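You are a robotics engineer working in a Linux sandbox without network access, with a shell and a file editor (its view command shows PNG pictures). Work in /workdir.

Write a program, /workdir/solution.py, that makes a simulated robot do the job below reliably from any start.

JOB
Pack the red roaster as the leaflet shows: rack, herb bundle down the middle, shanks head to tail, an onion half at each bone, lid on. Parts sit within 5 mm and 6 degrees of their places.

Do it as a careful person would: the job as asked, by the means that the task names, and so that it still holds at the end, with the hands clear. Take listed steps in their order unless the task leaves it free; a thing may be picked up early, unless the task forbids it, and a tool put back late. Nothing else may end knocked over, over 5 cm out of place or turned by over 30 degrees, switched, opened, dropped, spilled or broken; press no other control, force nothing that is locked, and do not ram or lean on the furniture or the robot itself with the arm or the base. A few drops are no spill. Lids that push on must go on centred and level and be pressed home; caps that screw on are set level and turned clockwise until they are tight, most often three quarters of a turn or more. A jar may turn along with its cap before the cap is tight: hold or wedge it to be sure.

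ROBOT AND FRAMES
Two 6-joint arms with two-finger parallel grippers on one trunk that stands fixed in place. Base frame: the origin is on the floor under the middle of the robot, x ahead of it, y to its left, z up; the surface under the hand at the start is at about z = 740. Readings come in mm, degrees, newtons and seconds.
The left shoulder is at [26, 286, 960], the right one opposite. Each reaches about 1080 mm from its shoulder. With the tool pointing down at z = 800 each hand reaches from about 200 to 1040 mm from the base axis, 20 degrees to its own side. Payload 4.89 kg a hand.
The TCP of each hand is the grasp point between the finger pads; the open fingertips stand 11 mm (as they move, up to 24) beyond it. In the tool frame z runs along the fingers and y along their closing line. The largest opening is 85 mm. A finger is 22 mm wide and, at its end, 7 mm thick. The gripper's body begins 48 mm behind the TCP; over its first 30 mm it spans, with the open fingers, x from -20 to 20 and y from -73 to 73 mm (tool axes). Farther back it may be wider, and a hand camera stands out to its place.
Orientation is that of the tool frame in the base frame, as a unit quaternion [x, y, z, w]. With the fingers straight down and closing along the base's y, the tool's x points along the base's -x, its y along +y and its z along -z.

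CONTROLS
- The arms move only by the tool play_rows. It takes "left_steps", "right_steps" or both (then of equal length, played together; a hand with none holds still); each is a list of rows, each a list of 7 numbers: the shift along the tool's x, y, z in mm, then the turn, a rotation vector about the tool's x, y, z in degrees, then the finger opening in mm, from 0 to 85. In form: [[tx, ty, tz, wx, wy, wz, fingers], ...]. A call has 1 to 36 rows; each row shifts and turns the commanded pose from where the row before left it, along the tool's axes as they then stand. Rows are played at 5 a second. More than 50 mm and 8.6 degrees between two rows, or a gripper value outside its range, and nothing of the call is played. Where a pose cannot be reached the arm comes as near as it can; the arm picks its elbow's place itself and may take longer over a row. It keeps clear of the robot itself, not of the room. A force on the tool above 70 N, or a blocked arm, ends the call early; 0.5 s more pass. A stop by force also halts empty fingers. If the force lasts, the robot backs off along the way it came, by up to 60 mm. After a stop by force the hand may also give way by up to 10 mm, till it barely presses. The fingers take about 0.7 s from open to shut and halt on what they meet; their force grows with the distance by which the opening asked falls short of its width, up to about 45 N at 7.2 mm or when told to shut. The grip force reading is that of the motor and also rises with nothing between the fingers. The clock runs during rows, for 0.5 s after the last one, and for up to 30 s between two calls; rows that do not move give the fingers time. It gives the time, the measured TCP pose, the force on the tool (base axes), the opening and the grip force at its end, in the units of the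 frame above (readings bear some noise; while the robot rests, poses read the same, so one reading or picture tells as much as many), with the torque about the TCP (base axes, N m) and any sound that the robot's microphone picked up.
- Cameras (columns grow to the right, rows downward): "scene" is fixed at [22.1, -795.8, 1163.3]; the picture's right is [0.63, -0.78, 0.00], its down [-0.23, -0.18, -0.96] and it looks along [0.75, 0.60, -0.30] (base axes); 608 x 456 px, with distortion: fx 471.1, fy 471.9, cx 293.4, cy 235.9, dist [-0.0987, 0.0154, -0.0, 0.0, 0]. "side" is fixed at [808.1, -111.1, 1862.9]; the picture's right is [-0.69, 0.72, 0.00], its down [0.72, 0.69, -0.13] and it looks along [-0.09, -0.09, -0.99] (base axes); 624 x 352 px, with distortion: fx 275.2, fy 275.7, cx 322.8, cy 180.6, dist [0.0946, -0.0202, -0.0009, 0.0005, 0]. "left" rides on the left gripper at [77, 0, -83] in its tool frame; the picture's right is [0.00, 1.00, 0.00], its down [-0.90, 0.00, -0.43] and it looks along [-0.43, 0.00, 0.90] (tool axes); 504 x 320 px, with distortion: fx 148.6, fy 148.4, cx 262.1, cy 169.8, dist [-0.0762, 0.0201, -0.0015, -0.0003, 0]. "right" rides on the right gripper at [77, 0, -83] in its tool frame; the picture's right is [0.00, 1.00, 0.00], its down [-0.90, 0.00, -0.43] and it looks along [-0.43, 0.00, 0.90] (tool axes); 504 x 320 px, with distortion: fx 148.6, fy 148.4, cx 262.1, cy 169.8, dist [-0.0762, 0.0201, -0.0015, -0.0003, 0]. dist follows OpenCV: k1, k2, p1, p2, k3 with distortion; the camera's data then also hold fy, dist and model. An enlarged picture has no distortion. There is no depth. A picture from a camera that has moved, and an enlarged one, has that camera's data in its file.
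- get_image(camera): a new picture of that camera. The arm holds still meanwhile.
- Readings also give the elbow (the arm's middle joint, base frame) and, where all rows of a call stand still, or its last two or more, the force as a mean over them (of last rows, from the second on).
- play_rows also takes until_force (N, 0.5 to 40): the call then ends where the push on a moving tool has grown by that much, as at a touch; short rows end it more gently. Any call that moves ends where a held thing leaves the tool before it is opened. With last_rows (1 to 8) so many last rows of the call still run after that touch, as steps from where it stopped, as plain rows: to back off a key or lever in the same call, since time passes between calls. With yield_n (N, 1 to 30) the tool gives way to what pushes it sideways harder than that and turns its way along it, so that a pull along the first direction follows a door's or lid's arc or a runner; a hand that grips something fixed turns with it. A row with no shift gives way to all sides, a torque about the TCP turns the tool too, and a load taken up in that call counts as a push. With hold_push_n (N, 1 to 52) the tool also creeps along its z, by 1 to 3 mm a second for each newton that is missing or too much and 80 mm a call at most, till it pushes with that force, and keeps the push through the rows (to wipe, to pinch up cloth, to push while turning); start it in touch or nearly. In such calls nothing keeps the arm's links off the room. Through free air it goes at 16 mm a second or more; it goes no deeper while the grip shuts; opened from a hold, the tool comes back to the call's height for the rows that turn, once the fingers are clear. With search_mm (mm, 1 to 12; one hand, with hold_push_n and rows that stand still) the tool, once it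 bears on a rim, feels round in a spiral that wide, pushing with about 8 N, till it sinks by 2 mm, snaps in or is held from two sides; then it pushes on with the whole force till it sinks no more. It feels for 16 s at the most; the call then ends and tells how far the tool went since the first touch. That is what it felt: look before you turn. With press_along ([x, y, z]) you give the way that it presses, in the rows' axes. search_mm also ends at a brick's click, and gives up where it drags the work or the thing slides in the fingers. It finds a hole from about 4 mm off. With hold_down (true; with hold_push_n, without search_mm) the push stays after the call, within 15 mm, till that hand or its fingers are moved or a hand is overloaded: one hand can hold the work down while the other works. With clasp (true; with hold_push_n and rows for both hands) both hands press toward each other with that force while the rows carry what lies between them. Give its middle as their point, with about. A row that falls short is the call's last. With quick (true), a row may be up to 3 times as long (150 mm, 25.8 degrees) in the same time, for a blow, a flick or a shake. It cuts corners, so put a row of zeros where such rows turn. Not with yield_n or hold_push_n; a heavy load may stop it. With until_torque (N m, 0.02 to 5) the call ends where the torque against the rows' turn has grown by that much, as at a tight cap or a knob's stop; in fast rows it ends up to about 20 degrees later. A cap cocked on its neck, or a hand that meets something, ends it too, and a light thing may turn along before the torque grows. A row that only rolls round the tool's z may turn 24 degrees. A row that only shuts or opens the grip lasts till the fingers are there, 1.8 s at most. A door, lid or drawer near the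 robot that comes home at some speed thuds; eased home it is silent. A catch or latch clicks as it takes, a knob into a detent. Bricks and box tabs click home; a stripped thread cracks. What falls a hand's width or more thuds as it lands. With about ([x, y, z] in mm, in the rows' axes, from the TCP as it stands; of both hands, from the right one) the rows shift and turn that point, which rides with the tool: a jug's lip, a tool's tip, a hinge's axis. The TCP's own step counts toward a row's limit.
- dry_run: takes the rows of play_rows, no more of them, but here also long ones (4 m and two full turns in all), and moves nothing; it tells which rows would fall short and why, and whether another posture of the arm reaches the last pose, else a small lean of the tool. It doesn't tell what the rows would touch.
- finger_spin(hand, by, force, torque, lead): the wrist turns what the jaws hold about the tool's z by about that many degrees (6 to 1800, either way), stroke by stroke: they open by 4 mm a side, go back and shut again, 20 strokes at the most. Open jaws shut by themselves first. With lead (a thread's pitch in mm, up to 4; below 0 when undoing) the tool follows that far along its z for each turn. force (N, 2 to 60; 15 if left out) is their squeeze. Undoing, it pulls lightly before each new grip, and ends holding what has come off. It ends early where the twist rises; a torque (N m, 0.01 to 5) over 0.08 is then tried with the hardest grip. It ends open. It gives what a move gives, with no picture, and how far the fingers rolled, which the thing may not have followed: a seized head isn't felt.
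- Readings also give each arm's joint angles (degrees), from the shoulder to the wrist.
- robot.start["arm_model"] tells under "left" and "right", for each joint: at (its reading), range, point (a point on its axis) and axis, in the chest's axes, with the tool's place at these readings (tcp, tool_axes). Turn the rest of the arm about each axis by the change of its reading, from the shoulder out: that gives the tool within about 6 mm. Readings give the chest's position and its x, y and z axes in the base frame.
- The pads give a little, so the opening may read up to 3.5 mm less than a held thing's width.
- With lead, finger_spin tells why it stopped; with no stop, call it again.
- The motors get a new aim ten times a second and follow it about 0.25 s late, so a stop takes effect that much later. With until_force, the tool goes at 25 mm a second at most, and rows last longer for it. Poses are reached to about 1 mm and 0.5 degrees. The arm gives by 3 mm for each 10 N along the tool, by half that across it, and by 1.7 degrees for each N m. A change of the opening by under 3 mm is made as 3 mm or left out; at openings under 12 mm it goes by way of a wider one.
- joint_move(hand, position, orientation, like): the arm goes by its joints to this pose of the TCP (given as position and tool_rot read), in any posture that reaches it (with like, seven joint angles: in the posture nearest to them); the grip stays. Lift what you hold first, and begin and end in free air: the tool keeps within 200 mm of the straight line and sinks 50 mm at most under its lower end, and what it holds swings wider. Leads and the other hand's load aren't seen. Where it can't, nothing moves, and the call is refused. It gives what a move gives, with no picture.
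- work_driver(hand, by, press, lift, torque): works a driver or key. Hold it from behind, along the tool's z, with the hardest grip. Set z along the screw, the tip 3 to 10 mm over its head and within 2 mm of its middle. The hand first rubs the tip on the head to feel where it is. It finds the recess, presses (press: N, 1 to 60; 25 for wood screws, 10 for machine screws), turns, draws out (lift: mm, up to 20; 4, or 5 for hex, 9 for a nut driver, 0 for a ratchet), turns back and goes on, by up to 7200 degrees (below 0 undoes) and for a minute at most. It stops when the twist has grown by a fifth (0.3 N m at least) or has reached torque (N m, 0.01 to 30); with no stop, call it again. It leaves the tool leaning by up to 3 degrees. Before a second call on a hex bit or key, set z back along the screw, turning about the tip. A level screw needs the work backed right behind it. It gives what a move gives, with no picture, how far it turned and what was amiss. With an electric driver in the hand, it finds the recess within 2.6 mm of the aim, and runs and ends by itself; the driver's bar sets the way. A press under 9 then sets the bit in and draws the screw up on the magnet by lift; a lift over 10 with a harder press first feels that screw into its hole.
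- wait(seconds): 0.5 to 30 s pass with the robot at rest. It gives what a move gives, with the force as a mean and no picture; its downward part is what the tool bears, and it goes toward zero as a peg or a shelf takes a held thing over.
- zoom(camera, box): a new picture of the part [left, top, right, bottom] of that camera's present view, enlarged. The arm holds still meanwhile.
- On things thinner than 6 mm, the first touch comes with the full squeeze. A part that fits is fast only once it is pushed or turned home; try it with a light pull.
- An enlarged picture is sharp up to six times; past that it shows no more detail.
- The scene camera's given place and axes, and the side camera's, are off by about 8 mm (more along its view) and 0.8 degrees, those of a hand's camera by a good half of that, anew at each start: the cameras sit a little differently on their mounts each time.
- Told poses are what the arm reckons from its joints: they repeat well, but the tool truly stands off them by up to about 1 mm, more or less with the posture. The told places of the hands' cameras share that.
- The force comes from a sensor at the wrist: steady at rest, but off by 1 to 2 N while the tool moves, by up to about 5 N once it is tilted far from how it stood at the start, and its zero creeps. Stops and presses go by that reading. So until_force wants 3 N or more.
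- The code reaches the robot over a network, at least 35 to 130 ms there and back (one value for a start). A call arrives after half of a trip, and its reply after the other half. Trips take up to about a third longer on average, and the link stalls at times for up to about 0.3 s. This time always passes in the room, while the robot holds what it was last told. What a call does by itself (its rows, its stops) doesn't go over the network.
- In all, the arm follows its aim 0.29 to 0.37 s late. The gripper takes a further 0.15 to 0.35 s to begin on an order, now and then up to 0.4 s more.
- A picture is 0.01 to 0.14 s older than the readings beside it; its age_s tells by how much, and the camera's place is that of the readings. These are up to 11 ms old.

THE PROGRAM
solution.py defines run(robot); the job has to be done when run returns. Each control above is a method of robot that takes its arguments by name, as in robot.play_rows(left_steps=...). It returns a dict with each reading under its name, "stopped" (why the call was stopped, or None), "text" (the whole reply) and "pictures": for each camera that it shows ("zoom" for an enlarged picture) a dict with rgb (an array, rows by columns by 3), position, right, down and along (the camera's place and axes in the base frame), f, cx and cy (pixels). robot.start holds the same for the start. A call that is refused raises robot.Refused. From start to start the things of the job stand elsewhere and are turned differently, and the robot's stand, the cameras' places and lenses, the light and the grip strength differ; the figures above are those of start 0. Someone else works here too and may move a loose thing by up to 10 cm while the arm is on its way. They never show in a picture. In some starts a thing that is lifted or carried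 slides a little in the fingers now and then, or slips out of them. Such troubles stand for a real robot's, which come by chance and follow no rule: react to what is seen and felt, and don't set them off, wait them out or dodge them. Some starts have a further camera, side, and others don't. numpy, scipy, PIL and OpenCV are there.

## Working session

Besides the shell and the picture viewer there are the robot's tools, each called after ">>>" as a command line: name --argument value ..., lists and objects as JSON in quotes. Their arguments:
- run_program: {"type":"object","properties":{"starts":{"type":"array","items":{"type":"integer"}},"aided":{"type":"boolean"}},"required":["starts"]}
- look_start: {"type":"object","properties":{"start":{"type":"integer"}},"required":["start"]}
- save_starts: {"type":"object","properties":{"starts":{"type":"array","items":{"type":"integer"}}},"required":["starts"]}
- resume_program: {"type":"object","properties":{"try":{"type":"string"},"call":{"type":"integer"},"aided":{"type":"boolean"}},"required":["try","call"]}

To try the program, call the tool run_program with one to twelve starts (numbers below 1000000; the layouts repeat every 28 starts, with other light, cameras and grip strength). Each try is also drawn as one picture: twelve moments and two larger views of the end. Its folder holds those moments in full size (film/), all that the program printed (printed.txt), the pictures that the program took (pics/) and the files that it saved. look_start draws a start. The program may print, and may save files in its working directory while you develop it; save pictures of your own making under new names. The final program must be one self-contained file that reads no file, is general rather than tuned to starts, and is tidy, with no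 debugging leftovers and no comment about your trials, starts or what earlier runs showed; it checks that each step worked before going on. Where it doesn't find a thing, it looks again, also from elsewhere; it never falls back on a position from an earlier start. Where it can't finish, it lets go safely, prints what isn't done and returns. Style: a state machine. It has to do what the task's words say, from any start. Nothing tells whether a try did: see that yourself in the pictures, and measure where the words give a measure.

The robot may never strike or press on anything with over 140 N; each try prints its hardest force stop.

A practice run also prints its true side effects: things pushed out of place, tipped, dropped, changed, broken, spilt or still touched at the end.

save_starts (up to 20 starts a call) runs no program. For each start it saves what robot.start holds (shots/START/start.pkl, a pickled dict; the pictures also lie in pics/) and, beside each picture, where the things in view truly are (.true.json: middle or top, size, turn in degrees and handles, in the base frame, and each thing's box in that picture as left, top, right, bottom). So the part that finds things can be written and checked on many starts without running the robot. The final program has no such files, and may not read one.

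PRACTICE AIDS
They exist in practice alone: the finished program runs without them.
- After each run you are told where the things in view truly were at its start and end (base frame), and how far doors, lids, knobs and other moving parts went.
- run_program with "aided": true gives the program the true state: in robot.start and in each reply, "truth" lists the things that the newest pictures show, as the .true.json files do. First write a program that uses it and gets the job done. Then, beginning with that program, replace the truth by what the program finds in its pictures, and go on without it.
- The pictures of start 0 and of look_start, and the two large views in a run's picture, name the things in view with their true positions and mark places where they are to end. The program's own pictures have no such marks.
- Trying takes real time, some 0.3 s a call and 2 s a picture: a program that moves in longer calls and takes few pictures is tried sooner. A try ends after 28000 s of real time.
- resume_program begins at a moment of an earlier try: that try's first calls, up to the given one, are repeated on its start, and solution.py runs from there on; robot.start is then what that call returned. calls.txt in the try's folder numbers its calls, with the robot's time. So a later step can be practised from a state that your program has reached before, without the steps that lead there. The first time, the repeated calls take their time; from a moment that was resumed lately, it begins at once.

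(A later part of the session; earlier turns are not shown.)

```bash
cd /workdir && cat src/c_shapes.py
```

```text
# ---------------------------------------------------------------------------------------------
# Colours

def redness(image):
    red, blue = hues(image)
    return ramp(red, 0.45, 0.75) * ramp(blue, 0.25, 0.1)


def purpleness(image):
    red, blue = hues(image)
    return ramp(red + blue, 0.25, 0.55) * ramp(blue, 0.0, 0.12)


def disc(radius):
    return cv2.getStructuringElement(cv2.MORPH_ELLIPSE, (2 * int(radius) + 1,) * 2)


def dip(chart, width):
    """How far a map lies under its surroundings, in patches up to this many pixels wide."""
    return cv2.morphologyEx(blurred(chart, 0.5 + width / 40), cv2.MORPH_CLOSE, disc(width / 2),
                            borderType=cv2.BORDER_REPLICATE) - chart


def brownness(image, pace):
    """Patches of brown or green on a paler and greyer ground."""
    blue = hues(blurred(image, 2 / pace))[1]
    contrast = dip(np.log(image.min(2) + 6.0), 90 / pace) + 1.5 * dip(blue, 90 / pace)
    return ramp(contrast, 0.6, 1.0) * ramp(blue, -0.05, -0.2) * (1 - redness(image))


# ---------------------------------------------------------------------------------------------
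# Shapes: how each kind of thing looks, what room it takes and how it can be held

BOARD = 12.0                # top of the prep board over the table
RACK_FOOT = 4.0             # floor of the roaster over the table
DECK = RACK_FOOT + PLATE    # top of the rack's plate, in the roaster
LID_SEAT = 80.0             # foot of the lid, on the roaster

Jaws = namedtuple("Jaws", "tool width")         # tool: its pose in the part's frame
Grip = namedtuple("Grip", "entry hold cost")    # the jaws as they meet the part and as they hold it


def pinch(point, width, depth, lean=0.0, pitch=0.0, yaw=0.0, cost=0.0, skew=0.0):
    """The grip whose fingertips pass a point by this depth.

    With a skew the fingers meet the part at an angle, and swing it square as they close.
    """
    axes = turn_x(lean) @ turn_y(pitch) @ turn_z(yaw) @ DOWN @ shift(0, 0, depth - fingertip(width))
    return Grip(Jaws(shift(*point) @ turn_z(skew) @ axes, width + 0.5 * abs(skew)),
                Jaws(shift(*point) @ axes, width), cost)


def curve_normals(pixels):
    """The outward normals of a closed curve in a picture."""
    along = unit(np.roll(pixels, -1, 0) - np.roll(pixels, 1, 0))
    normals = np.c_[along[:, 1], -along[:, 0]]
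    return normals * np.sign(((pixels - pixels.mean(0)) * normals).sum())


def beyond(*overshoots):
    """The signed distance from a solid, given how far points lie past each of its faces."""
    overshoots = np.array(overshoots)
    return np.linalg.norm(np.maximum(overshoots, 0), axis=0) + np.minimum(overshoots.max(0), 0)


def box_distance(points, middle, half):
    return beyond(*(np.abs(points - middle) - half).T)


def oval_distance(points, half_x, half_y, power=3.1):
    """The signed distance from an upright superellipse, to first order."""
    x, y = np.abs(points[:, 0]) / half_x + 1e-6, np.abs(points[:, 1]) / half_y + 1e-6
    size = (x ** power + y ** power) ** (1 / power)
    slope = np.hypot((x / size) ** (power - 1) / half_x, (y / size) ** (power - 1) / half_y)
    return (size - 1) / slope


class Shape:
    """A kind of thing.

    Each kind has a name, a size (its radius), points on its surface, a plan (its outline from
    above) and a slack (how well edges fit it). It also tells its outline in a picture, maps of
    how much a picture looks like it, the distance of points from it, and its grips.
    """

    rest = 0.0              # height of the frame over what the part rests on
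    sight = 0.0             # height, in the frame, of the plane in which the part is looked for
    band = (4, 12)          # the strip round its plan that should look different from it
    period = 180            # the turn about z after which it is the same again
    supports = (0.0,)       # heights over the table that it may rest on
    level_tilt = 2.5        # how much a level part may seem to lean
    leeway = LOOSE
    least_share = 0.5       # of its outline, that has to fit the pictures
    firm = True             # whether it may be gripped with full force
    touch = 10.0            # N that show it has been set down

    @staticmethod
    def pallors(red, green, blue):
        """Measures of which one at least rises across the outline, from the part to its ground."""
        return [np.minimum(green, blue)]

    def turns(self):
        """The turns that leave the part as it was."""
        return [turn_z(yaw) for yaw in range(0, 360, self.period)]

    def hide(self, view, pose):
        """The view with this part marked as out of sight."""
        return view

    def fit(self, views, guess, leeway, spans=(10, 7, 4, 3, 2.5)):
        return fit_outline(self, views, guess, leeway, spans)

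    def measure(self, views, guess):
        """The pose near a guess that fits the pictures best, and the share that fits."""
        return self.fit(views, guess, self.leeway)

    def merit(self, views, pose, share):
        """How far a fit is to be believed."""
        return share

    def best(self, views, fits):
        return max(fits, key=lambda fit: self.merit(views, *fit))

    def candidates(self, view, middle, half):
        """Level poses near a point, at its height, that suit the picture; the best come first."""
        pace, extent = 2.0, np.abs(self.plan).max() + self.band[1]
        frame = shift(middle[0], middle[1], middle[2] + self.sight)
        image, in_sight, points = rectify(view, frame, (half + extent,) * 2, pace)
        inside, around = (np.where(in_sight, chart, blind).astype(np.float32)
                          for chart, blind in zip(self.maps(image, pace), (0.2, 0.4)))
        size = int(extent / pace) + 1
        yaws = np.arange(0, self.period, 4 if extent > 100 else 10)
        scores = []
        for yaw in yaws:
            stamp = np.zeros((2 * size + 1,) * 2, np.uint8)
            corners = (self.plan @ turn_z(yaw)[:2, :2].T / pace + size) * 8
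            cv2.fillPoly(stamp, [np.round(corners).astype(np.int32)], 1, shift=3)
            away = cv2.distanceTransform(1 - stamp, cv2.DIST_L2, 3) * pace
            band = (away > self.band[0]) & (away <= self.band[1])
            scores.append(cv2.filter2D(inside, -1, stamp / stamp.sum())
                          - cv2.filter2D(around, -1, band / band.sum()))
        best, turn = np.max(scores, 0), np.argmax(scores, 0)
        best[(np.abs(points - frame[:3, 3])[..., :2] > half).any(-1)] = -1
        found = []
        while best.max() > 0.3 and len(found) < 4:
            peak = np.unravel_index(np.argmax(best), best.shape)
            found.append(level(*points[peak][:2], middle[2], yaws[turn[peak]]))
            local = apply(inverse(found[-1]), points)[..., :2]
            best[(np.abs(local) < np.abs(self.plan).max(0) + 8).all(-1)] = -1
        return found

    def guesses(self, views, middle, half):
        """Poses near a point at which the candidates of two pictures meet."""
        lift = np.array([0, 0, self.sight])
        for support in self.supports if np.ptp(self.supports) > 20 else [np.mean(self.supports)]:
            place = middle[0], middle[1], TABLE + support + self.rest
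            for pair in itertools.product(*(self.candidates(view, place, half) for view in views)):
                point, miss = crossing(views, [pose[:3, 3] + lift for pose in pair])
                if miss < 10 and -20 < point[2] - self.sight - place[2] < 90:
                    yield placed(pair[0], point - lift)

    def locate(self, views, middle, half):
        """Every (pose, share) near a point in which two pictures show the part, best first."""
        fits = [self.measure(views, guess) for guess in self.guesses(views, middle, half)]
        return sorted((fit for fit in fits if fit[1] > self.least_share
                       and fit[0][2, 3] > TABLE + self.rest - 8), key=lambda fit: -fit[1])

    def seems_level(self, pose):
        return tilt_of(pose) < self.level_tilt

    def flattened(self, views, pose, share, supports):
        """The exact pose if the pictures show the part level on one of these supports, or None."""
        height = max(pose[2, 3] - TABLE - self.rest, min(supports))
        support = min(supports, key=lambda support: abs(support - height))
        guess = level(pose[0, 3], pose[1, 3], TABLE + support + self.rest, yaw_of(pose))
        off = abs(support - height)
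        if off > 9 or tilt_of(pose) > max(14 * (not self.firm), self.level_tilt):
            return None
        flat, flat_share = self.fit(views, guess, FLAT, (7, 4, 3, 2.5))
        return flat if off < 4.5 and self.seems_level(pose) or flat_share > share - 0.05 else None


class Roaster(Shape):
    """Known by the inner edge of its red rim. The frame lies in its foot, x along its length."""

    name, size, slack, sight, band = "roaster", 145.0, 1.0, 87.3, (0, 7)
    leeway = FLAT
    points = oval(120.4, 85.6, 3.09, 160) + [0, 0, sight]
    plan = points[:, :2]

    def outline(self, view, pose):
        return self.points, -curve_normals(view.project(apply(pose, self.points)))

    def maps(self, image, pace):
        line = np.maximum(redness(image), ramp(dip(-hues(image)[0], 12 / pace), 0.06, 0.16))
        return 1 - redness(image), 1 - cv2.dilate(line, disc(3 / pace))

    def measure(self, views, guess):
        return self.fit(views, placed(guess, (guess[0, 3], guess[1, 3], TABLE)), FLAT)

    def distance(self, points):
        """Points have to keep to the side of the wall that the lowest of them is on."""
        flare = 0.1 * np.clip(points[:, 2], 0, 88)
        outside = oval_distance(points, 111.6 + flare, 76.8 + flare) - 2.3
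        wall = outside * np.sign(outside[np.argmin(points[:, 2])]) - 2.3
        return np.minimum(beyond(wall, points[:, 2] - 88),
                          box_distance(np.abs(points), (133, 0, 76), (12, 36, 7)))


class Lid(Shape):
    """Known by the bead round its edge. The frame lies in its foot, x along its length."""

    name, size, slack, sight, band = "lid", 130.0, 1.5, 9.3, (3, 14)
    supports, touch = (0.0, LID_SEAT), 12.0
    points = oval(121.4, 86.4, 3.15, 160) + [0, 0, sight]
    plan = oval(126.3, 91.3, 3.15, 60)[:, :2]

    @staticmethod
    def pallors(red, green, blue):
        return [150 * (green + 4) / (red + 4)]

    def outline(self, view, pose):
        pixels = view.project(apply(pose, self.points))
        normals = curve_normals(pixels)
        return self.points - 4.9 * sight_planes(view, pixels, normals)[0] @ pose[:3, :3], normals

    def maps(self, image, pace):
        return (redness(image),) * 2

    def knob(self, view, middle, half):
        """A point on the line of sight to the darkest grey patch that has red round it."""
        pace = 2.0
        image, in_sight, points = rectify(view, shift(*middle[:2], TABLE + 90), (half, half), pace)
        dark = dip(np.log(image[..., 0] + 6), 70 / pace)
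        grey = ramp(np.abs(hues(image)).sum(0), 0.7, 0.3)
        score = blurred(dark * grey * in_sight, 10 / pace) * blurred(redness(image), 25 / pace)
        return points.reshape(-1, 3)[np.argmax(score)]

    def guesses(self, views, middle, half):
        """Level poses, and poses that lean every way under the knob."""
        yield from super().guesses(views, middle, half)
        point, miss = crossing(views, [self.knob(view, middle, half + 60) for view in views])
        if miss < 10 and TABLE + 58 < point[2] < TABLE + 170:
            for lean in np.r_[oval(20, 20, 2, 4), oval(42, 42, 2, 4)]:
                yield twist(np.r_[point, lean]) @ shift(0, 0, -52)

    def distance(self, points):
        return np.minimum(beyond(oval_distance(points, 126.3, 91.3), points[:, 2] - 34),
                          box_distance(points, (0, 0, 40), (19, 19, 20)))

    def grips(self, pose):
        return [pinch((0, 0, 52), 37.5, 18, yaw=yaw, cost=0.3 * (yaw != 0)) for yaw in (0, 90)]


class Rack(Shape):
    """Known by its holes. The frame lies in the top of its plate, x along its length."""

    name, size, rest, supports, touch = "rack", 115.0, PLATE, (0.0, RACK_FOOT), 9.0
    points = oval(109.5, 74.5, 3.1, 60)

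    def guesses(self, views, middle, half):
        """The first pose that any picture gives: flat on the table, higher up, or leaning."""
        planes = [shift(0, 0, PLATE), shift(0, 0, 80)] + [
            level(0, 0, 55, yaw) @ turn_x(40) for yaw in (0, 180, 90, 270)]
        for plane, view in itertools.product(planes, views):
            found = find_holes(view, shift(*middle[:2], TABLE) @ plane, (half + self.size,) * 2)
            if found:
                return [found[0]]
        return []

    def fit(self, views, guess, leeway, spans=None):
        holes, sightings = hole_points(HOLES), []
        for view in views:
            spots = hole_spots(view, guess, (self.size, 80))
            if len(spots):
                miss, index = cKDTree(spots).query(apply(guess, holes))
                sightings.append((view, holes[miss < 7], view.project(spots[index[miss < 7]])))
        if sum(len(points) for _, points, _ in sightings) < 8:
            return guess, 0.0
        pose, good = fit_holes(sightings, guess, leeway)
        in_sight = sum(view.sees(view.project(apply(pose, holes))).sum() for view in views)
        return pose, good.sum() / max(in_sight, 15)

    def distance(self, points):
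        """From the two upright handles."""
        return box_distance(np.abs(points), (79, 0, 26), (13, 2, 27))

    def grips(self, pose):
        """By the edges of a handle, which keeps the rack from sagging; else by its faces."""
        return ([pinch((-79, 0, 32), 26.0, 0, lean, 0, yaw, abs(lean) / 8)
                 for lean, yaw in itertools.product((0, -20, 20, -40, 40), (-90, 90))]
                + [pinch((-79, 0, 16), 4.0, 0, 0, pitch, yaw, 4)
                   for pitch, yaw in itertools.product((0, -15, -30, -45), (0, 180))])


class Food(Shape):
    """A solid of rings round an axis, with the frame in its middle.

    A ring is its place on the axis, its radius, and the radius's waves: cos, sin and cos 2.
    """

    supports, level_tilt, firm, touch = (0.0, BOARD), 5.0, False, 3.5
    bite = 6.5              # how far under its width the fingers are sent
    squeeze = 12.0          # N that hold it well and do it no harm
    axis, rings = np.eye(4), ()

    def __init__(self):
        rings = np.array([ring + (0,) * (5 - len(ring)) for ring in self.rings], float)
        run = np.r_[0, np.cumsum(np.hypot(*np.diff(rings[:, :2], axis=0).T))]
        self.profile = np.stack([np.interp(np.linspace(0, run[-1], int(run[-1] / 2)), run, column)
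                                 for column in rings.T], 1)
        self.angles = np.arange(0.0, 360.0, 5.0)
        cos, sin = np.cos(np.radians(self.angles)), np.sin(np.radians(self.angles))
        radii = self.profile[:, 1:] @ [np.ones_like(cos), cos, sin, cos * cos - sin * sin]
        along = self.profile[:, :1] + np.zeros_like(radii)
        self.skin = apply(self.axis, np.stack([along, radii * cos, radii * sin], -1))
        self.skin[..., 2] = np.maximum(self.skin[..., 2], -self.rest)
        self.points = self.skin.reshape(-1, 3)
        self.plan = cv2.convexHull(self.points[:, :2].astype(np.float32))[:, 0]
        self.size = float(np.linalg.norm(self.points, axis=1).max())

    def ring(self, along):
        """The radius at places on the axis, and the two offsets of the ring's middle."""
        return [np.interp(along, self.profile[:, 0], column) for column in self.profile.T[1:4]]

    def silhouette(self, view, pose):
        """The part's mask in a picture, and the pixels of its points."""
        pixels = view.project(apply(pose, self.skin))
        mask = np.zeros(view.free.shape, np.uint8)
        for ring in range(0, len(pixels) - 1, 2):
            fill_hull(mask, pixels[ring:ring + 3].reshape(-1, 2), 1)
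        return mask, pixels.reshape(-1, 2)

    def hide(self, view, pose):
        view = copy.copy(view)
        view.free = view.free * (1 - self.silhouette(view, pose)[0])
        return view

    def outline(self, view, pose):
        mask, pixels = self.silhouette(view, pose)
        contours = cv2.findContours(mask, cv2.RETR_EXTERNAL, cv2.CHAIN_APPROX_NONE)[0]
        if not contours or len(max(contours, key=len)) < 30:
            return np.zeros((0, 3)), np.zeros((0, 2))
        curve = gaussian_filter1d(max(contours, key=len)[:, 0] * 1.0, 3, axis=0, mode="wrap")
        normals = curve_normals(curve)
        in_frame = ((curve > 3) & (curve < view.size - 4)).all(1)
        keep = np.nonzero(in_frame)[0][::1 + len(curve) // 200]
        nearest = cKDTree(pixels).query(curve[keep] + 12 * normals[keep])[1]
        return self.points[nearest], normals[keep]

    def distance(self, points):
        along, y, z = apply(self.axis.T, points).T
        radius, middle_y, middle_z = self.ring(along)
        return beyond(np.hypot(y - middle_y, z - middle_z) - radius - 1.0,
                      np.abs(along) - self.profile[-1, 0])

    def rested(self, views, pose):
        """The pose, moved along the line of sight until the part is down on a board or the rack."""
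        sight = unit(sum(unit(view.eye - pose[:3, 3]) for view in views))
        return shift(*sight * -self.afloat(pose) / sight[2]) @ pose

    def afloat(self, pose):
        """How far the part would hang over the highest thing that it is likely to rest on."""
        return max(0.0, apply(pose, self.points)[:, 2].min() - TABLE - DECK)

    def merit(self, views, pose, share):
        return share * (1 - 0.3 * ramp(self.afloat(pose), 2, 12))

    def layings(self, pose):
        """Orientations in which to lay the part down, each with a cost for not being upright."""
        return [(np.eye(4), 0.0)]


class Shank(Food):
    """x runs to the bone; upright, the herb crust lies between +y and +z."""

    name, slack, period, rest, least_share, squeeze = "shank", 2.0, 360, 26.0, 0.42, 19.0
    leeway = (40, 40, 40, 0.02, 20, 40)
    rings = (
        (-62.5, 4.2, -0.5, -2.0), (-59, 12.3, 0.3, -2.8), (-55, 17.0, 0.4, -3.4, -0.5),
        (-50, 20.3, 0.5, -3.0, -0.9), (-44, 23.4, 0.5, -2.8, -1.1), (-37, 24.8, 0.1, -2.9, -1.6),
        (-30, 25.4, -0.1, -3.5, -1.3), (-22, 26.1, 0.5, -3.7, -0.3), (-14, 24.7, 0.5, -2.7, -0.3),
        (-6, 22.7, 1.1, -1.6, -0.8), (2, 20.0, 0.7, -1.9, -1.2), (10, 17.7, 0.2, -2.3, -1.0),
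        (18, 15.4, -0.9, -2.9), (26, 13.0, 0.3, -3.3), (34, 10.9, 2.1, -3.5), (41, 9.5, 0.8, -2.7),
        (46, 7.7, 0.9, -2.5), (50, 5.3, 0.5, -3.6), (54, 5.2, 0.4, -4.0), (58, 6.6, 0.4, -4.2),
        (62.5, 6.7, 0.5, -4.0),
    )

    @staticmethod
    def pallors(red, green, blue):
        return [np.minimum(green, blue), 150 * (blue + 4) / (np.maximum(red, green) + 4)]

    def maps(self, image, pace):
        return (brownness(image, pace),) * 2

    def crust_turn(self, views, pose):
        """The turn about x that lays the model's crust on the one seen."""
        skin = self.skin[(self.profile[:, 0] > -50) & (self.profile[:, 0] < 28)]
        points, outward = apply(pose, skin), unit(skin * [0, 1, 1]) @ pose[:3, :3].T
        votes = np.zeros(len(self.angles))
        for view in views:
            pixels = view.project(points)
            facing = ramp((outward * unit(view.eye - points)).sum(-1), 0.2, 0.6) * view.sees(pixels)
            red, blue = np.subtract(hues(sample(view.colour, pixels)), view.cast()[:, None, None])
            votes += (facing * ramp(blue, 0.0, -0.25) * np.clip((0.14 - red) / 0.1, -1, 1)).sum(0)
        turns = np.arange(-180.0, 180.0)
        crust = ramp(np.abs(wrap(self.angles - 45 - turns[:, None])), 58, 42)
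        return turn_x(turns[np.argmax(crust @ votes)])

    def measure(self, views, guess):
        pose = self.fit(views, guess, self.leeway)[0]
        guesses = [pose, self.rested(views, pose)] if self.afloat(pose) > 3 else [pose]
        rolled = [pose @ self.crust_turn(views, pose) for pose in guesses]
        fits = [self.fit(views, pose, self.leeway, (6, 4, 2.5)) for pose in rolled]
        return self.best(views, fits)

    def seems_level(self, pose):
        return abs(pitch_of(pose)) < 3.5

    def layings(self, pose):
        """A shank on its side is rolled back in steps that the wrist can lean through."""
        roll = roll_of(pose)
        step = roll if abs(roll) < 58 else np.sign(roll) * min(56, abs(roll) / 2 + 12)
        return [(turn_x(roll - part * step), 8 * (1 - part))
                for part in ((1, 0.5, 0) if abs(roll) > 15 else (1,))]

    def grips(self, pose):
        """By the thick end, or by the taper where the fingers need room: that is less sure."""
        thick = itertools.product((-24, -14), (0, -12, 12, -25, 25), (8, 4, 0))
        taper = itertools.product((4, 7, 10, 13, 16), (0, -5, 5, -10, 10, -16, 16), (4, 0))
        found = []
        for (along, pitch, depth), lean, yaw in itertools.product(
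                (*thick, *taper), np.linspace(-37.5, 37.5, 13), (0, 180)):
            lean = lean - roll_of(pose)
            middle = np.r_[along, self.ring(along)[1:]]
            axes = turn_x(lean) @ turn_y(pitch)
            local = (self.points - middle) @ axes[:3, :3]
            across = local[(np.abs(local[:, 0]) < 11) & (local[:, 2] > -depth), 1]
            middle += axes[:3, 1] * (across.max() + across.min()) / 2
            width = np.ptp(across) + np.interp(along, (0, 13), (1.0, 3.0))
            cost = 0.1 * max(0, along + 10) + {8: 0.0, 4: 0.4, 0: 3.0}[depth]
            found.append(pinch(middle, width, depth, lean, pitch, yaw, cost))
        return found


class Onion(Food):
    """z runs from the flat base up to the cut face."""

    name, slack, period, rest, axis = "onion half", 1.2, 5, 14.0, turn_y(-90)
    leeway, least_share = (40, 40, 40, 15, 15, 0.02), 0.45
    rings = ((-14, 20.7), (-9, 22.0), (-4, 22.2), (0, 21.4), (4, 20.3), (9, 18.2), (14, 14.5))
    face = oval(14.4, 14.4, 2, 48) + [0, 0, 14]

    @staticmethod
    def pallors(red, green, blue):
        return [np.minimum(green, blue), 300 * (green + 4) / (red + blue + 8)]

    def outline(self, view, pose):
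        """The outline of the skin, and the edge of the cut face where skin shows beyond it."""
        points, normals = super().outline(view, pose)
        eye = unit(apply(inverse(pose), view.eye))
        skin = (points[:, 2] < 12) | (eye[2] < 0.1)
        shows = (unit(self.face + [0, 0, 4]) @ eye > 0.25) & (eye[2] > 0.4)
        inward = -curve_normals(view.project(apply(pose, self.face)))
        return np.r_[points[skin], self.face[shows]], np.r_[normals[skin], inward[shows]]

    def maps(self, image, pace):
        purple = purpleness(image)
        pink = ramp(np.add(*hues(image)), 0.06, 0.16) * cv2.dilate(purple, disc(25 / pace))
        return pink * (1 - redness(image)), purple

    def likeness(self, views, pose):
        """How well the pictures show pale flesh on the cut face, and dark skin elsewhere."""
        matches = [np.zeros(1)]
        for view in views:
            skin = self.silhouette(view, pose)[0]
            shown = skin * view.free > 0
            if apply(inverse(pose), view.eye)[2] > self.rest:
                fill_hull(skin, view.project(apply(pose, self.face)), 0)
            if shown.any():
                light = np.log(view.colour[shown][:, 1] + 6)
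                flesh = ramp(light - np.percentile(light, 20), 0.6, 1.0)
                matches.append(np.abs(flesh - skin[shown]))
        return np.concatenate(matches).mean()

    def merit(self, views, pose, share):
        """Upside down it looks much as it does at a steep lean, in which it would not rest."""
        odds = 1.09 if tilt_of(pose) > 179 else 1.0
        return super().merit(views, pose, share) * self.likeness(views, pose) ** 4 * odds

    def measure(self, views, guess):
        """Where the guess does not fit well, the onion half may have toppled."""
        fits = [self.fit(views, guess, self.leeway)]
        if self.merit(views, *fits[0]) < 0.4:
            leeway = (40, 40, 40, 40, 40, 0.02)
            for tilt, yaw in [(0, 0), (180, 0), *itertools.product((60, 120), range(0, 360, 60))]:
                pose = level(*guess[:3, 3], yaw) @ turn_y(tilt)
                fits.append(self.fit(views, pose, leeway))
                fits.append(self.fit(views, self.rested(views, pose), leeway, (7, 5, 4, 3, 2.5)))
        pose = self.best(views, fits)[0]
        if tilt_of(pose) > 90:
            upturned = self.rested(views, placed(DOWN, pose[:3, 3]))
            fits.append(self.fit(views, upturned, (40, 40, 3, 0.02, 0.02, 0.02)))
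        return self.best(views, fits)

    def layings(self, pose):
        """Let go at under 60 degrees it falls onto its base; from upside down it takes two goes."""
        tilt = tilt_of(pose)
        if tilt < 30:
            return super().layings(pose)
        costs = ({0: 0.0, 20: 0.5, 35: 1.5, 48: 3.5, 62: 12.0, 120: 15.0} if tilt < 135 else
                 {112: 0.0, 122: 1.0, 180: 15.0})
        return [(turn_y(sign * rest), cost) for rest, cost in costs.items() for sign in (1, -1)]

    def grips(self, pose):
        """The higher the fingertips, the more room they leave and the less sure is their hold.

        Toppled, it is taken across its skin from any side, or by its two faces.
        """
        if tilt_of(pose) >= 30:
            return ([pinch((0, 0, -5), 45.5, depth, 0, pitch, 0, 0.4 * (8 - depth))
                     for depth, pitch in itertools.product((8, 3), range(-180, 180, 8))]
                    + [pinch((0, 0, 0), 28.5, depth, 0, 90, yaw, 2 - 0.4 * depth)
                       for depth, yaw in itertools.product((2, -2, -5), (-90, 90))])
        heights = (5, 45.5, 0.0), (10, 45.0, 0.3), (12, 44.3, 1.2), (15, 42.5, 4.5)
        return [pinch((along, 0, -6), width, 8 - height, lean, pitch, yaw, cost + 0.05 * along)
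                for (height, width, cost), (pitch, along), lean, yaw in itertools.product(
                    heights, ((0, 0), (-5, 0), (-10, 4), (-24, 0)), (0, -4, 4), (0, 180))]


class Herb(Food):
    """x runs along the bundle."""

    name, slack, rest, band, bite, squeeze = "herb bundle", 1.5, 9.0, (4, 18), 4.5, 8.0
    leeway = (40, 40, 40, 0.02, 20, 40)
    rings = ((-45, 4.0), (-41, 6.8), (-36, 8.8), (36, 8.8), (41, 6.8), (45, 4.0))

    def maps(self, image, pace):
        brown = brownness(image, pace)
        green = brown * ramp(np.add(*hues(image)), -0.2, -0.4)
        return brown * cv2.dilate(green, disc(4 / pace)), brown

    def grips(self, pose):
        """Square across it; or, at the end of the arm's reach, slanting at its near end."""
        square = [pinch((along, 0, 0), 19.5, depth, lean, pitch,
                        cost=0.06 * abs(along) + 0.5 * (5 - depth) + (lean / 14) ** 2)
                  for along, lean, pitch, depth in itertools.product(
                      (0, -12, 12, -24, 24), range(-21, 22, 7), range(-40, 41, 10), (5, 2.5, 0))]
        far = [pinch((-22, 0, 0), 19.5, depth, 0, pitch, cost=4 + 0.04 * abs(skew), skew=skew)
               for (pitch, depth), skew in itertools.product(
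                   ((-30, 1), (-40, 0), (-50, -1)), (-15, 15, -30, 30, -45, 45))]
        return square + far


ROASTER, LID, RACK, SHANK, ONION, HERB = Roaster(), Lid(), Rack(), Shank(), Onion(), Herb()
```

```bash
cd /workdir && sed -n 1,3p runs/050_start363/calls.txt; grep -n "stopped" runs/050_start363/calls.txt | cut -c1-200 | head -40; sed -n 60,150p runs/050_start363/calls.txt | cut -c1-150
```

```text
1 3.3 s play_rows
2 5.5 s play_rows
3 5.5 s zoom
60 115.2 s play_rows
61 119.6 s play_rows
62 119.7 s zoom
63 121.5 s play_rows
64 121.6 s zoom
65 124.0 s play_rows
66 128.3 s play_rows
67 128.4 s zoom
68 133.9 s play_rows
69 137.0 s play_rows
70 137.9 s play_rows
71 140.6 s play_rows
72 142.9 s play_rows
73 145.4 s play_rows
74 145.5 s zoom
75 148.3 s play_rows
76 151.0 s play_rows
77 153.8 s play_rows
78 155.6 s play_rows
79 157.7 s play_rows
80 159.4 s play_rows
81 164.0 s play_rows
82 167.8 s play_rows
83 167.9 s zoom
84 169.7 s play_rows
85 169.7 s zoom
86 172.7 s play_rows
87 177.7 s play_rows
88 177.7 s zoom
89 184.2 s play_rows
90 186.9 s play_rows
91 187.8 s play_rows
92 189.6 s play_rows
93 191.3 s play_rows
94 192.8 s play_rows
95 195.0 s play_rows
96 196.9 s play_rows
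97 197.0 s zoom
98 198.3 s play_rows
99 198.4 s zoom
100 200.6 s play_rows
101 200.7 s zoom
102 202.4 s play_rows
103 202.5 s zoom
104 204.3 s play_rows
105 204.4 s zoom
106 206.1 s play_rows
107 206.2 s zoom
108 208.2 s play_rows
109 208.3 s zoom
110 209.6 s play_rows
111 209.7 s zoom
112 212.2 s play_rows
113 212.3 s zoom
114 214.1 s play_rows
115 214.1 s zoom
116 217.0 s play_rows
117 222.0 s play_rows
118 222.0 s zoom
119 227.6 s play_rows
120 230.6 s play_rows
121 231.5 s play_rows
122 233.9 s play_rows
123 236.3 s play_rows
124 238.4 s play_rows
125 240.2 s play_rows
126 240.2 s zoom
127 242.0 s play_rows
128 242.0 s zoom
129 244.0 s play_rows
130 244.1 s zoom
131 245.6 s play_rows
132 245.7 s zoom
133 246.8 s play_rows
134 246.9 s zoom
135 248.4 s play_rows
136 248.5 s zoom
137 249.8 s play_rows
138 249.9 s zoom
139 251.1 s play_rows
140 251.1 s zoom
141 252.5 s play_rows
142 252.5 s zoom
143 254.4 s play_rows
144 254.5 s zoom
145 255.8 s play_rows
146 255.9 s zoom
147 257.7 s play_rows
148 257.7 s zoom
149 259.7 s play_rows
150 259.8 s zoom
```

```bash
cd /workdir && cat dev/log.py; ls dev; cat src/b_vision.py
```

```text
# ---- development logging
import pickle, time as _time, os as _os
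from PIL import Image as _Image
np.set_printoptions(linewidth=200,suppress=True,precision=1)
_LOG=open('log.txt','w')
def log(*a): print(*a,file=_LOG,flush=True)
_print=print
def print(*a,**k):
    if 'file' not in k: _print(*a,file=_LOG,flush=True)
    if not str(a[0]).startswith('Setback'): _print(*a,**k)
_K={'red roaster':ROASTER,'red roaster lid':LID,'seared lamb shank':SHANK,'red onion half':ONION,'herb bundle':HERB,'roasting rack':RACK}
_S=dict(truth=[],n=0,clock=0,pics=[],calls=0,state='')
def _tpose(t):
    c=list(t['centre']);n=t['name']
    if 'roaster' in n: c[2]=t['foot_top_z'][0]
    if 'rack' in n: c[2]=t['foot_top_z'][0]+PLATE
    return level(*c,t['yaw']+(0 if 'shank' in n else 90))
def _d(p): return '(%.1f,%.1f,%.1f y%.1f p%.1f r%.1f)'%(*p[:3,3],yaw_of(p),pitch_of(p),roll_of(p))
def _vs(shape,p):
    T=[t for t in _S['truth'] if _K.get(t['name']) is shape]
    if not T: return ''
    t=min(T,key=lambda t:gap(_tpose(t),p));q=_tpose(t)
    return ' ERR(%.1f,%.1f,%.1f y%.1f t%d)'%(*(p-q)[:3,3],wrap(yaw_of(p)-yaw_of(q),shape.period) if shape is not ONION else 0,t['tilt'])
class _Robot:
    def __init__(s,r): s.r=r;s.start=r.start;s.Refused=r.Refused
    def zoom(s,**k):
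        r=s.r.zoom(**k);_S['truth']=r.get('truth',_S['truth']);_S['last']=r['pictures']['zoom'];_S['calls']+=1;return r
    def play_rows(s,**k):
        r=s.r.play_rows(**k);_S['truth']=r.get('truth',_S['truth']);_S['clock']=r['clock'];_S['calls']+=1
        a='left' if 'left_steps' in k else 'right';rows=np.array(k[a+'_steps'])
        if 'until_force' in k or 'hold_push_n' in k or r['stopped'] or not rows[:,:6].any():
            log('    #%d'%_S['calls'],a[0],len(rows),'rows ask %.1f'%rows[-1,6],'->',r[a+'_position'],'F',r[a+'_ft_force'],'w',r[a+'_width'],'f',r[a+'_finger_force'],(r['stopped'] or '')[:90])
        if r['stopped'] and 'left the tool' in r['stopped'] and _S.get('lift'): log('    SLIP after %.1fs moved'%(r['clock']-_S['lift'][0]),np.subtract(r[a+'_position'],_S['lift'][1]),_S['state'])
        snd=[l for l in r['text'].split('\n') if 'sound' in l or 'heard' in l]
        if snd: log('    SOUND',snd)
        return r
    def __getattr__(s,n): return getattr(s.r,n)
_pic=Arm.picture
def _picture(s,points):
    v=_pic(s,points);v.index=len(_S['pics'])
    _S['pics'].append(dict(label=_S['state'],arm=s.name,camera=s.camera,opening=s.opening,picture=_S['last'],truth=_S['truth'],mount=s.mount,things=[(t.shape.name,t.pose,t.is_level) for t in _S['job'].things]))
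    return v
Arm.picture=_picture
def _wrap_state(name):
    f=getattr(Job,name)
    def g(s,*a):
        _S['state']=name;log('%s t=%.0f call %d pic %d'%(name.upper(),_S['clock'],_S['calls'],len(_S['pics'])),s.thing.shape.name if s.thing else '',s.arm.name)
        if name=='carry': _S['lift']=(_S['clock'],s.arm.pose[:3,3])
        r=f(s,*a)
        if name=='calibrate':
            for arm in s.calibrated: log('   mount',arm.name,np.round(untwist(arm.mount),2).tolist())
        if name=='take_stock':
            for t in s.things: log('   stock',t.shape.name,_d(t.pose))
        if name=='inspect':
            log('   roaster',_d(s.roaster.pose),_vs(ROASTER,s.roaster.pose),'filled',list(s.filled))
            T=[t for t in _S['truth'] if t['name']=='red roaster']
            for t in s.contents():
                o='   in: %s %s'%(t.shape.name,_d(inverse(s.roaster.pose)@t.pose))
                U=[u for u in _S['truth'] if _K.get(u['name']) is t.shape]
                if T and U: u=min(U,key=lambda u:gap(_tpose(u),t.pose));o+=' TRUE %s t%d'%(_d(inverse(_tpose(T[0]))@_tpose(u)),u['tilt'])
                log(o)
        if name=='make_plan' and s.plan:
            p=s.plan;h=p.grip.hold.tool@DOWN;oth=s.others(s.thing)
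            log('   plan hold',_d(h),'w%.1f'%p.grip.hold.width,'goal',_d(p.goal),'margins',p.pick_margin,p.put_margin,'room %.1f/%.1f'%tuple(hand_room(q@p.grip.hold.tool,p.grip.hold.width+4,0,oth)[0] for q in(p.start,p.goal)))
        if name in('set_down',): log('   let go at',_d(s.thing.pose),_vs(s.thing.shape,s.thing.pose))
        return r
    g.__name__=name;setattr(Job,name,g)
for _n in 'find_rack calibrate take_stock search inspect choose nudge measure make_plan grasp carry set_down put_back recover finish'.split(): _wrap_state(_n)
_refit=Job.refit
def _refit2(s,thing,views):
    ok=_refit(s,thing,views);log('   refit',thing.shape.name,ok,'level' if thing.is_level else 'NOTLEVEL',_d(thing.pose),_vs(thing.shape,thing.pose),'share',_S.get('shares'));return ok
Job.refit=_refit2
_fl=Shape.flattened
def _fl2(s,views,pose,share,supports):
    _S['quiet']=True;r=_fl(s,views,pose,share,supports)
    _S['shares']='%.2f free %s'%(share,_d(pose))+('' if r is None else ' flat %.2f'%s.fit(views,r,FLAT,(2.5,))[1]);_S['quiet']=False;return r
Shape.flattened=_fl2
def _wrap_fit(c):
    f=c.fit
    def g(s,views,guess,*a,**k):
        r=f(s,views,guess,*a,**k)
        if len(views)==1 and _S['state'] in('grasp','carry'): log('   fit1',s.name,'pic',views[0].index,'share %.2f'%r[1],'delta',untwist(inverse(guess)@r[0]),_vs(s,r[0]),'guess',_vs(s,guess))
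        return r
    c.fit=g
_wrap_fit(Shape);_wrap_fit(Rack)
_cal=calibrate
def calibrate(sightings):
    r=_cal(sightings);log('   calib',len(sightings),'miss %.2f'%r[2],_d(r[1]),_vs(RACK,r[1]));return r
_scan=Job.scan
def _scan2(s,point,half,*a):
    n=len(s.things);t0=_time.time();_scan(s,point,half,*a);log('   scan',np.round(point),half,s.arm.name,'%.0fs'%(_time.time()-t0),[t.shape.name+_vs(t.shape,t.pose) for t in s.things[n:]])
Job.scan=_scan2
_fd=Job.feel_down
def _fd2(s,tool):
    h=_fd(s,tool);log('   rests %.1f over; off'%h,untwist(inverse(tool)@s.arm.pose),_vs(s.thing.shape,s.arm.pose@s.in_hand));return h
Job.feel_down=_fd2
def run(robot):
    j=_S['job']=Job(_Robot(robot));t0=_time.time()
    try: j.run()
    finally:
        log('END t=%.0f real %.0f setbacks %d transfers %d pics %d'%(_S['clock'],_time.time()-t0,j.setbacks,j.transfers,len(_S['pics'])))
        pickle.dump(_S['pics'],open('data.pkl','wb'))
_rec=Job.recover
def _rec2(s):
    if s.mishaps>11: raise GiveUp('dev: stuck')
    return _rec(s)
_rec2.__name__='recover';Job.recover=_rec2
MOST_TRANSFERS=60
_draw=Job.push
def _draw2(s,tool,way): log('   draw',_d(tool@DOWN),way);_draw(s,tool,way)
Job.push=_draw2
cal.py
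cam.py
carve.py
clear.py
clear2.py
clear3.py
drop.py
ed.py
exp.py
fing.py
fitrim.py
fitshank.py
g.py
g2.py
g3.py
g4.py
g5.py
g6.py
g7.py
grips.py
herbonly.py
holes.py
ik.py
judge.py
leaf.py
leafcam.npy
lib0.py
log.py
mont.py
off.py
orbit0.pkl
rect.py
shankC.npy
shankR.npy
show.py
solution_016.py
solution_021.py
solution_025.py
solution_029dev.py
state.py
sum.py
t1.py
t10.py
t11.py
t12.py
t13.py
t14.py
t15.py
t16.py
t17.py
t18.out
t18.py
t19.py
t2.py
t20.py
t21.py
t22.py
t3.py
t30.py
t31.py
t32.py
t33.py
t34.py
t35.py
t36.py
t37.py
t38.py
t39.py
t4.py
t40.py
t41.py
t42.py
t43.py
t44.py
t45.py
t46.py
t47.py
t48.pkl
t48.py
t49.py
t5.py
t50.py
t51.py
t52.py
t53.py
t54.py
t55.py
t56.py
t57.py
t58.py
t6.py
t7.py
t8.py
t9.py
tab2.py
tex.npy
wall.py
x1.py
x10.py
x11.py
x12.py
x13.py
x14.py
x15.py
x2.py
x3.py
x4.py
x5.py
x6.py
x7.py
x8.py
x9.py


# ---------------------------------------------------------------------------------------------
# Fitting a pose to what is seen

# Leeways: how far a fit may shift and turn from its first guess, in the part's axes.
LOOSE = (40, 40, 40, 40, 40, 40)
FLAT = (40, 40, 0.05, 0.02, 0.02, 40)


def sight_planes(view, pixels, normals):
    """The planes through the camera and these short lines in its picture: normals and offsets."""
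    along = np.c_[-normals[:, 1], normals[:, 0]]
    planes = unit(np.cross(view.rays(pixels), view.rays(pixels + along)))
    return planes, planes @ view.eye


def crossing(views, points):
    """Where two cameras' lines of sight through these points meet, and by how much they miss."""
    first, second = (unit(point - view.eye) for view, point in zip(views, points))
    far = np.linalg.lstsq(np.c_[first, -second], views[1].eye - views[0].eye, rcond=None)[0]
    ends = views[0].eye + far[0] * first, views[1].eye + far[1] * second
    return (ends[0] + ends[1]) / 2, np.linalg.norm(ends[0] - ends[1])


def settle(pose, points, planes, offsets, guess, leeway, scale):
    """The pose that lays the part's points into their planes. Also gives each point's miss."""
    stiff = 1 / np.square(leeway)
    for _ in range(4):
        miss = (apply(pose, points) * planes).sum(1) - offsets
        local = planes @ pose[:3, :3]
        slope = np.c_[local, np.radians(np.cross(points, local))]
        weight = 0.25 / (1 + (miss / scale) ** 2) ** 2
        step = np.linalg.solve((slope.T * weight) @ slope + np.diag(stiff),
                               -(slope.T * weight) @ miss - stiff * untwist(inverse(guess) @ pose))
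        pose = pose @ twist(step)
    return pose, (apply(pose, points) * planes).sum(1) - offsets


def find_edges(shape, view, points, normals, span):
    """Where the picture turns from strong colour to pale, within span mm along each normal.

    Gives the pixels, whether each is an edge, and whether each point is in sight.
    """
    pixels = view.project(points)
    offsets = np.linspace(-span - 3, span + 3, 61)
    pace = offsets[1] - offsets[0]
    per_mm = normals / view.mm_per_pixel(points)[:, None]
    probes = pixels[:, None] + per_mm[:, None] * offsets[:, None]
    profiles = np.array(shape.pallors(*np.moveaxis(sample(view.colour, probes), -1, 0)))
    blur = max(0.8, span / 6, np.median(view.mm_per_pixel(points))) / pace
    rise = gaussian_filter1d(profiles, blur, order=1, mode="nearest") * blur * 2.5
    contrast = rise / (gaussian_filter1d(profiles, blur, mode="nearest") + 10)
    hidden = gaussian_filter1d(1.0 - view.sees(probes), blur, mode="nearest") > 0.05
    peak = (rise >= np.roll(rise, 1, -1)) & (rise > np.roll(rise, -1, -1))
    contrast *= peak & ~hidden & (np.abs(offsets) <= span)
    score = contrast * np.exp(-0.5 * (offsets / span) ** 2)
    kind, row = score.max(2).argmax(0), np.arange(len(points))
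    best = score[kind, row].argmax(1).clip(1, 59)
    before, top, after = (rise[kind, row, best + k] for k in (-1, 0, 1))
    fine = (0.5 * (before - after) / np.minimum(before - 2 * top + after, -1e-6)).clip(-1, 1)
    found = contrast[kind, row, best] > 0.22
    return pixels + per_mm * (offsets[best] + fine * pace)[:, None], found, ~hidden[:, 30]


def fit_outline(shape, views, guess, leeway, spans):
    """Fit a shape's outline to pictures. Gives the pose and the share of the outline that fits."""
    pose, share = guess, 0.0
    for span in spans:
        points, planes, offsets, in_sight = [], [], [], 0
        for view in views:
            outline, normals = shape.outline(view, pose)
            if len(outline) < 5:
                continue
            pixels, found, visible = find_edges(shape, view, apply(pose, outline), normals, span)
            plane, offset = sight_planes(view, pixels[found], normals[found])
            points.append(outline[found])
            planes.append(plane)
            offsets.append(offset)
            in_sight += (visible | found).sum()
        if sum(map(len, points)) < 15:
            return pose, 0.0
        pose, miss = settle(pose, np.concatenate(points), np.concatenate(planes),
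                            np.concatenate(offsets), guess, leeway, max(1.2, span / 2))
        share = (np.abs(miss) < shape.slack).sum() / max(in_sight, 40)
    return pose, share


def rectify(view, frame, half, pace):
    """The picture as it lies on a frame's x-y plane, and which of its pixels were in sight."""
    x, y = (np.arange(-size, size + pace / 2, pace) for size in half)
    points = apply(frame, np.stack([*np.meshgrid(x, y), np.zeros((len(y), len(x)))], -1))
    pixels = view.project(points).astype(np.float32)
    fine = pace / max(view.mm_per_pixel(frame[:3, 3]), 0.05)
    colour = blurred(view.colour, fine / 2) if fine > 2 else view.colour
    image = cv2.remap(colour, pixels, None, cv2.INTER_LINEAR, borderMode=cv2.BORDER_REPLICATE)
    return image, cv2.remap(view.free, pixels, None, cv2.INTER_NEAREST) > 0, points


def hues(colour):
    """How much more red, and more blue, than green there is, as logarithms."""
    logs = np.log(colour + 6.0)
    return logs[..., 0] - logs[..., 1], logs[..., 2] - logs[..., 1]


def ramp(value, low, high):
    """0 at low and beyond, 1 at high and beyond."""
    return np.clip((value - low) / (high - low), 0, 1)


# ---------------------------------------------------------------------------------------------
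# The rack, known by its holes. Its frame lies in the top of its plate, x along its length.

HOLE_PITCH = (17.74, 17.64)
HOLES = np.array([(i, j) for i in range(-5, 6) for j in range(-3, 4)
                  if abs(i) + abs(j) <= 6 and (j or abs(i) < 4)])
PLATE = 9.2                 # top of the plate over the rack's feet


def hole_spots(view, frame, half):
    """The middles of dark dots that are a hole's size on this plane."""
    pace = 0.6
    image, in_sight, points = rectify(view, frame, half, pace)
    shade = np.log(image.mean(2) + 8)
    ring = cv2.circle(np.zeros((21, 21), np.uint8), (10, 10), 10, 1, 1)
    depth = cv2.erode(blurred(shade, 1.2), ring) - blurred(shade, 2)
    clear = cv2.erode(in_sight.astype(np.uint8), ring, borderValue=0) > 0
    peaks = (depth == cv2.dilate(depth, np.ones((15, 15)))) & (depth > 0.1) & clear
    grid = np.stack(np.mgrid[-8:9, -8:9][::-1], -1)
    spots = []
    for row, column in zip(*np.nonzero(peaks)):
        patch = shade[row - 8:row + 9, column - 8:column + 9]
        dark = np.clip((shade[row, column] - patch) / depth[row, column] + 0.75, 0, 0.4)
        dark *= np.linalg.norm(grid, axis=-1) < 8.5
        middle = (dark[..., None] * grid).sum((0, 1)) / dark.sum() * pace
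        spots.append(points[row, column] + frame[:3, :2] @ middle)
    return np.reshape(spots, (-1, 3))


def largest_lattice(spots):
    """The largest square grid among plane points: its cells and the points that fill them."""
    best = np.zeros((0, 2), int), np.zeros(0, int)
    if len(spots) < 12:
        return best
    tree = cKDTree(spots)
    for seed in range(len(spots)):
        step = spots[tree.query(spots[seed], 2)[1][1]] - spots[seed]
        miss, near = tree.query(spots[seed] + [-step[1], step[0]])
        if seed in best[1] or miss > 3 or not 13 < np.linalg.norm(step) < 24:
            continue
        mapping = np.r_[np.c_[step, spots[near] - spots[seed], spots[seed]], [[0, 0, 1]]]
        for size in (1, 2, 3, 5, 7, 10):
            cells = np.array(list(itertools.product(range(-size, size + 1), repeat=2)))
            miss, index = tree.query(cv2.perspectiveTransform(cells[None] * 1.0, mapping)[0])
            cells, index = cells[miss < 3], index[miss < 3]
            mapping = cv2.findHomography(cells * 1.0, spots[index])[0] if len(cells) > 5 else None
            if mapping is None:
                break
        if mapping is not None and len(cells) == len(set(index)) > len(best[0]):
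            best = cells, index
    return best


def hole_points(cells):
    """Where these cells of the grid of holes lie in the rack's frame."""
    return np.c_[cells * HOLE_PITCH, np.zeros(len(cells))]


def flat_fit(points, spots):
    """The level pose that lays these points of the rack on these spots."""
    axes = np.linalg.lstsq(np.c_[points[:, :2], np.ones(len(points))], spots, rcond=None)[0]
    return level(*axes[2], np.degrees(np.arctan2(axes[0, 1], axes[0, 0])))


def fit_holes(sightings, guess, leeway=LOOSE):
    """The rack's pose from sightings (view, holes, their pixels), and which holes fit it."""
    planes, offsets = zip(*(sight_planes(view, pixels, np.tile(normal, (len(pixels), 1)))
                            for normal in np.eye(2) for view, _, pixels in sightings))
    points = np.concatenate([holes for _, holes, _ in sightings] * 2)
    pose = guess
    for scale in (30, 3, 0.7):
        pose, miss = settle(pose, points, np.concatenate(planes), np.concatenate(offsets),
                            guess, leeway, scale)
    return pose, np.hypot(*miss.reshape(2, -1)) < 1.5


def find_holes(view, frame, half):
    """Search a plane for the rack. Gives its pose, the holes seen and their pixels, or None."""
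    spots = hole_spots(view, frame, half)
    cells, index = largest_lattice(apply(inverse(frame), spots)[:, :2])
    if len(cells) < 24:
        return None
    known = set(map(tuple, HOLES))
    layouts = [turned - np.round(turned.mean(0)).astype(int) + offset
               for turned in (cells, cells[:, ::-1] * [1, -1])
               for offset in itertools.product(range(-3, 4), repeat=2)]
    hits = [np.array([tuple(cell) in known for cell in layout]) for layout in layouts]
    best = np.argmax([hit.sum() - 0.01 * np.abs(layout.mean(0)).sum()
                      for hit, layout in zip(hits, layouts)])
    points, spots = hole_points(layouts[best][hits[best]]), spots[index[hits[best]]]
    guess = frame @ flat_fit(points, apply(inverse(frame), spots))
    pose, good = fit_holes([(view, points, view.project(spots))], guess)
    points, pixels = points[good], view.project(spots[good])
    if abs(yaw_of(pose)) > 90:
        pose, points = pose @ turn_z(180), -points
    return (pose, points, pixels) if len(points) >= 24 and pose[2, 3] > TABLE - 25 else None


def calibrate(sightings):
    """The camera's true place on its mount, from pictures of the rack lying flat on the table.

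    Gives the correction, the rack's pose and the largest mean miss of any picture, in mm.
    """
    def rack_at(q):
        return level(q[0], q[1], TABLE + PLATE + q[2], q[3])

    def misses(q):
        for view, points, pixels in sightings:
            world = apply(rack_at(q), points)
            yield (view.project(world, view.told @ twist(q[4:])) - pixels) * view.mm_per_pixel(
                world)[:, None]

    def residuals(q):
        doubts = np.r_[q[2] / 0.3, q[4:7] / 6.0, q[7:] / 0.7]
        return np.r_[np.concatenate(list(misses(q))).ravel(), doubts]

    view, points, pixels = sightings[0]
    flat = flat_fit(points, view.on_plane(pixels, TABLE + PLATE))
    first = np.r_[flat[:2, 3], 0, yaw_of(flat), np.zeros(6)]
    q = least_squares(residuals, first, loss="soft_l1", f_scale=1.0).x
    return twist(q[4:]), rack_at(q), max(np.linalg.norm(miss, axis=1).mean() for miss in misses(q))
```

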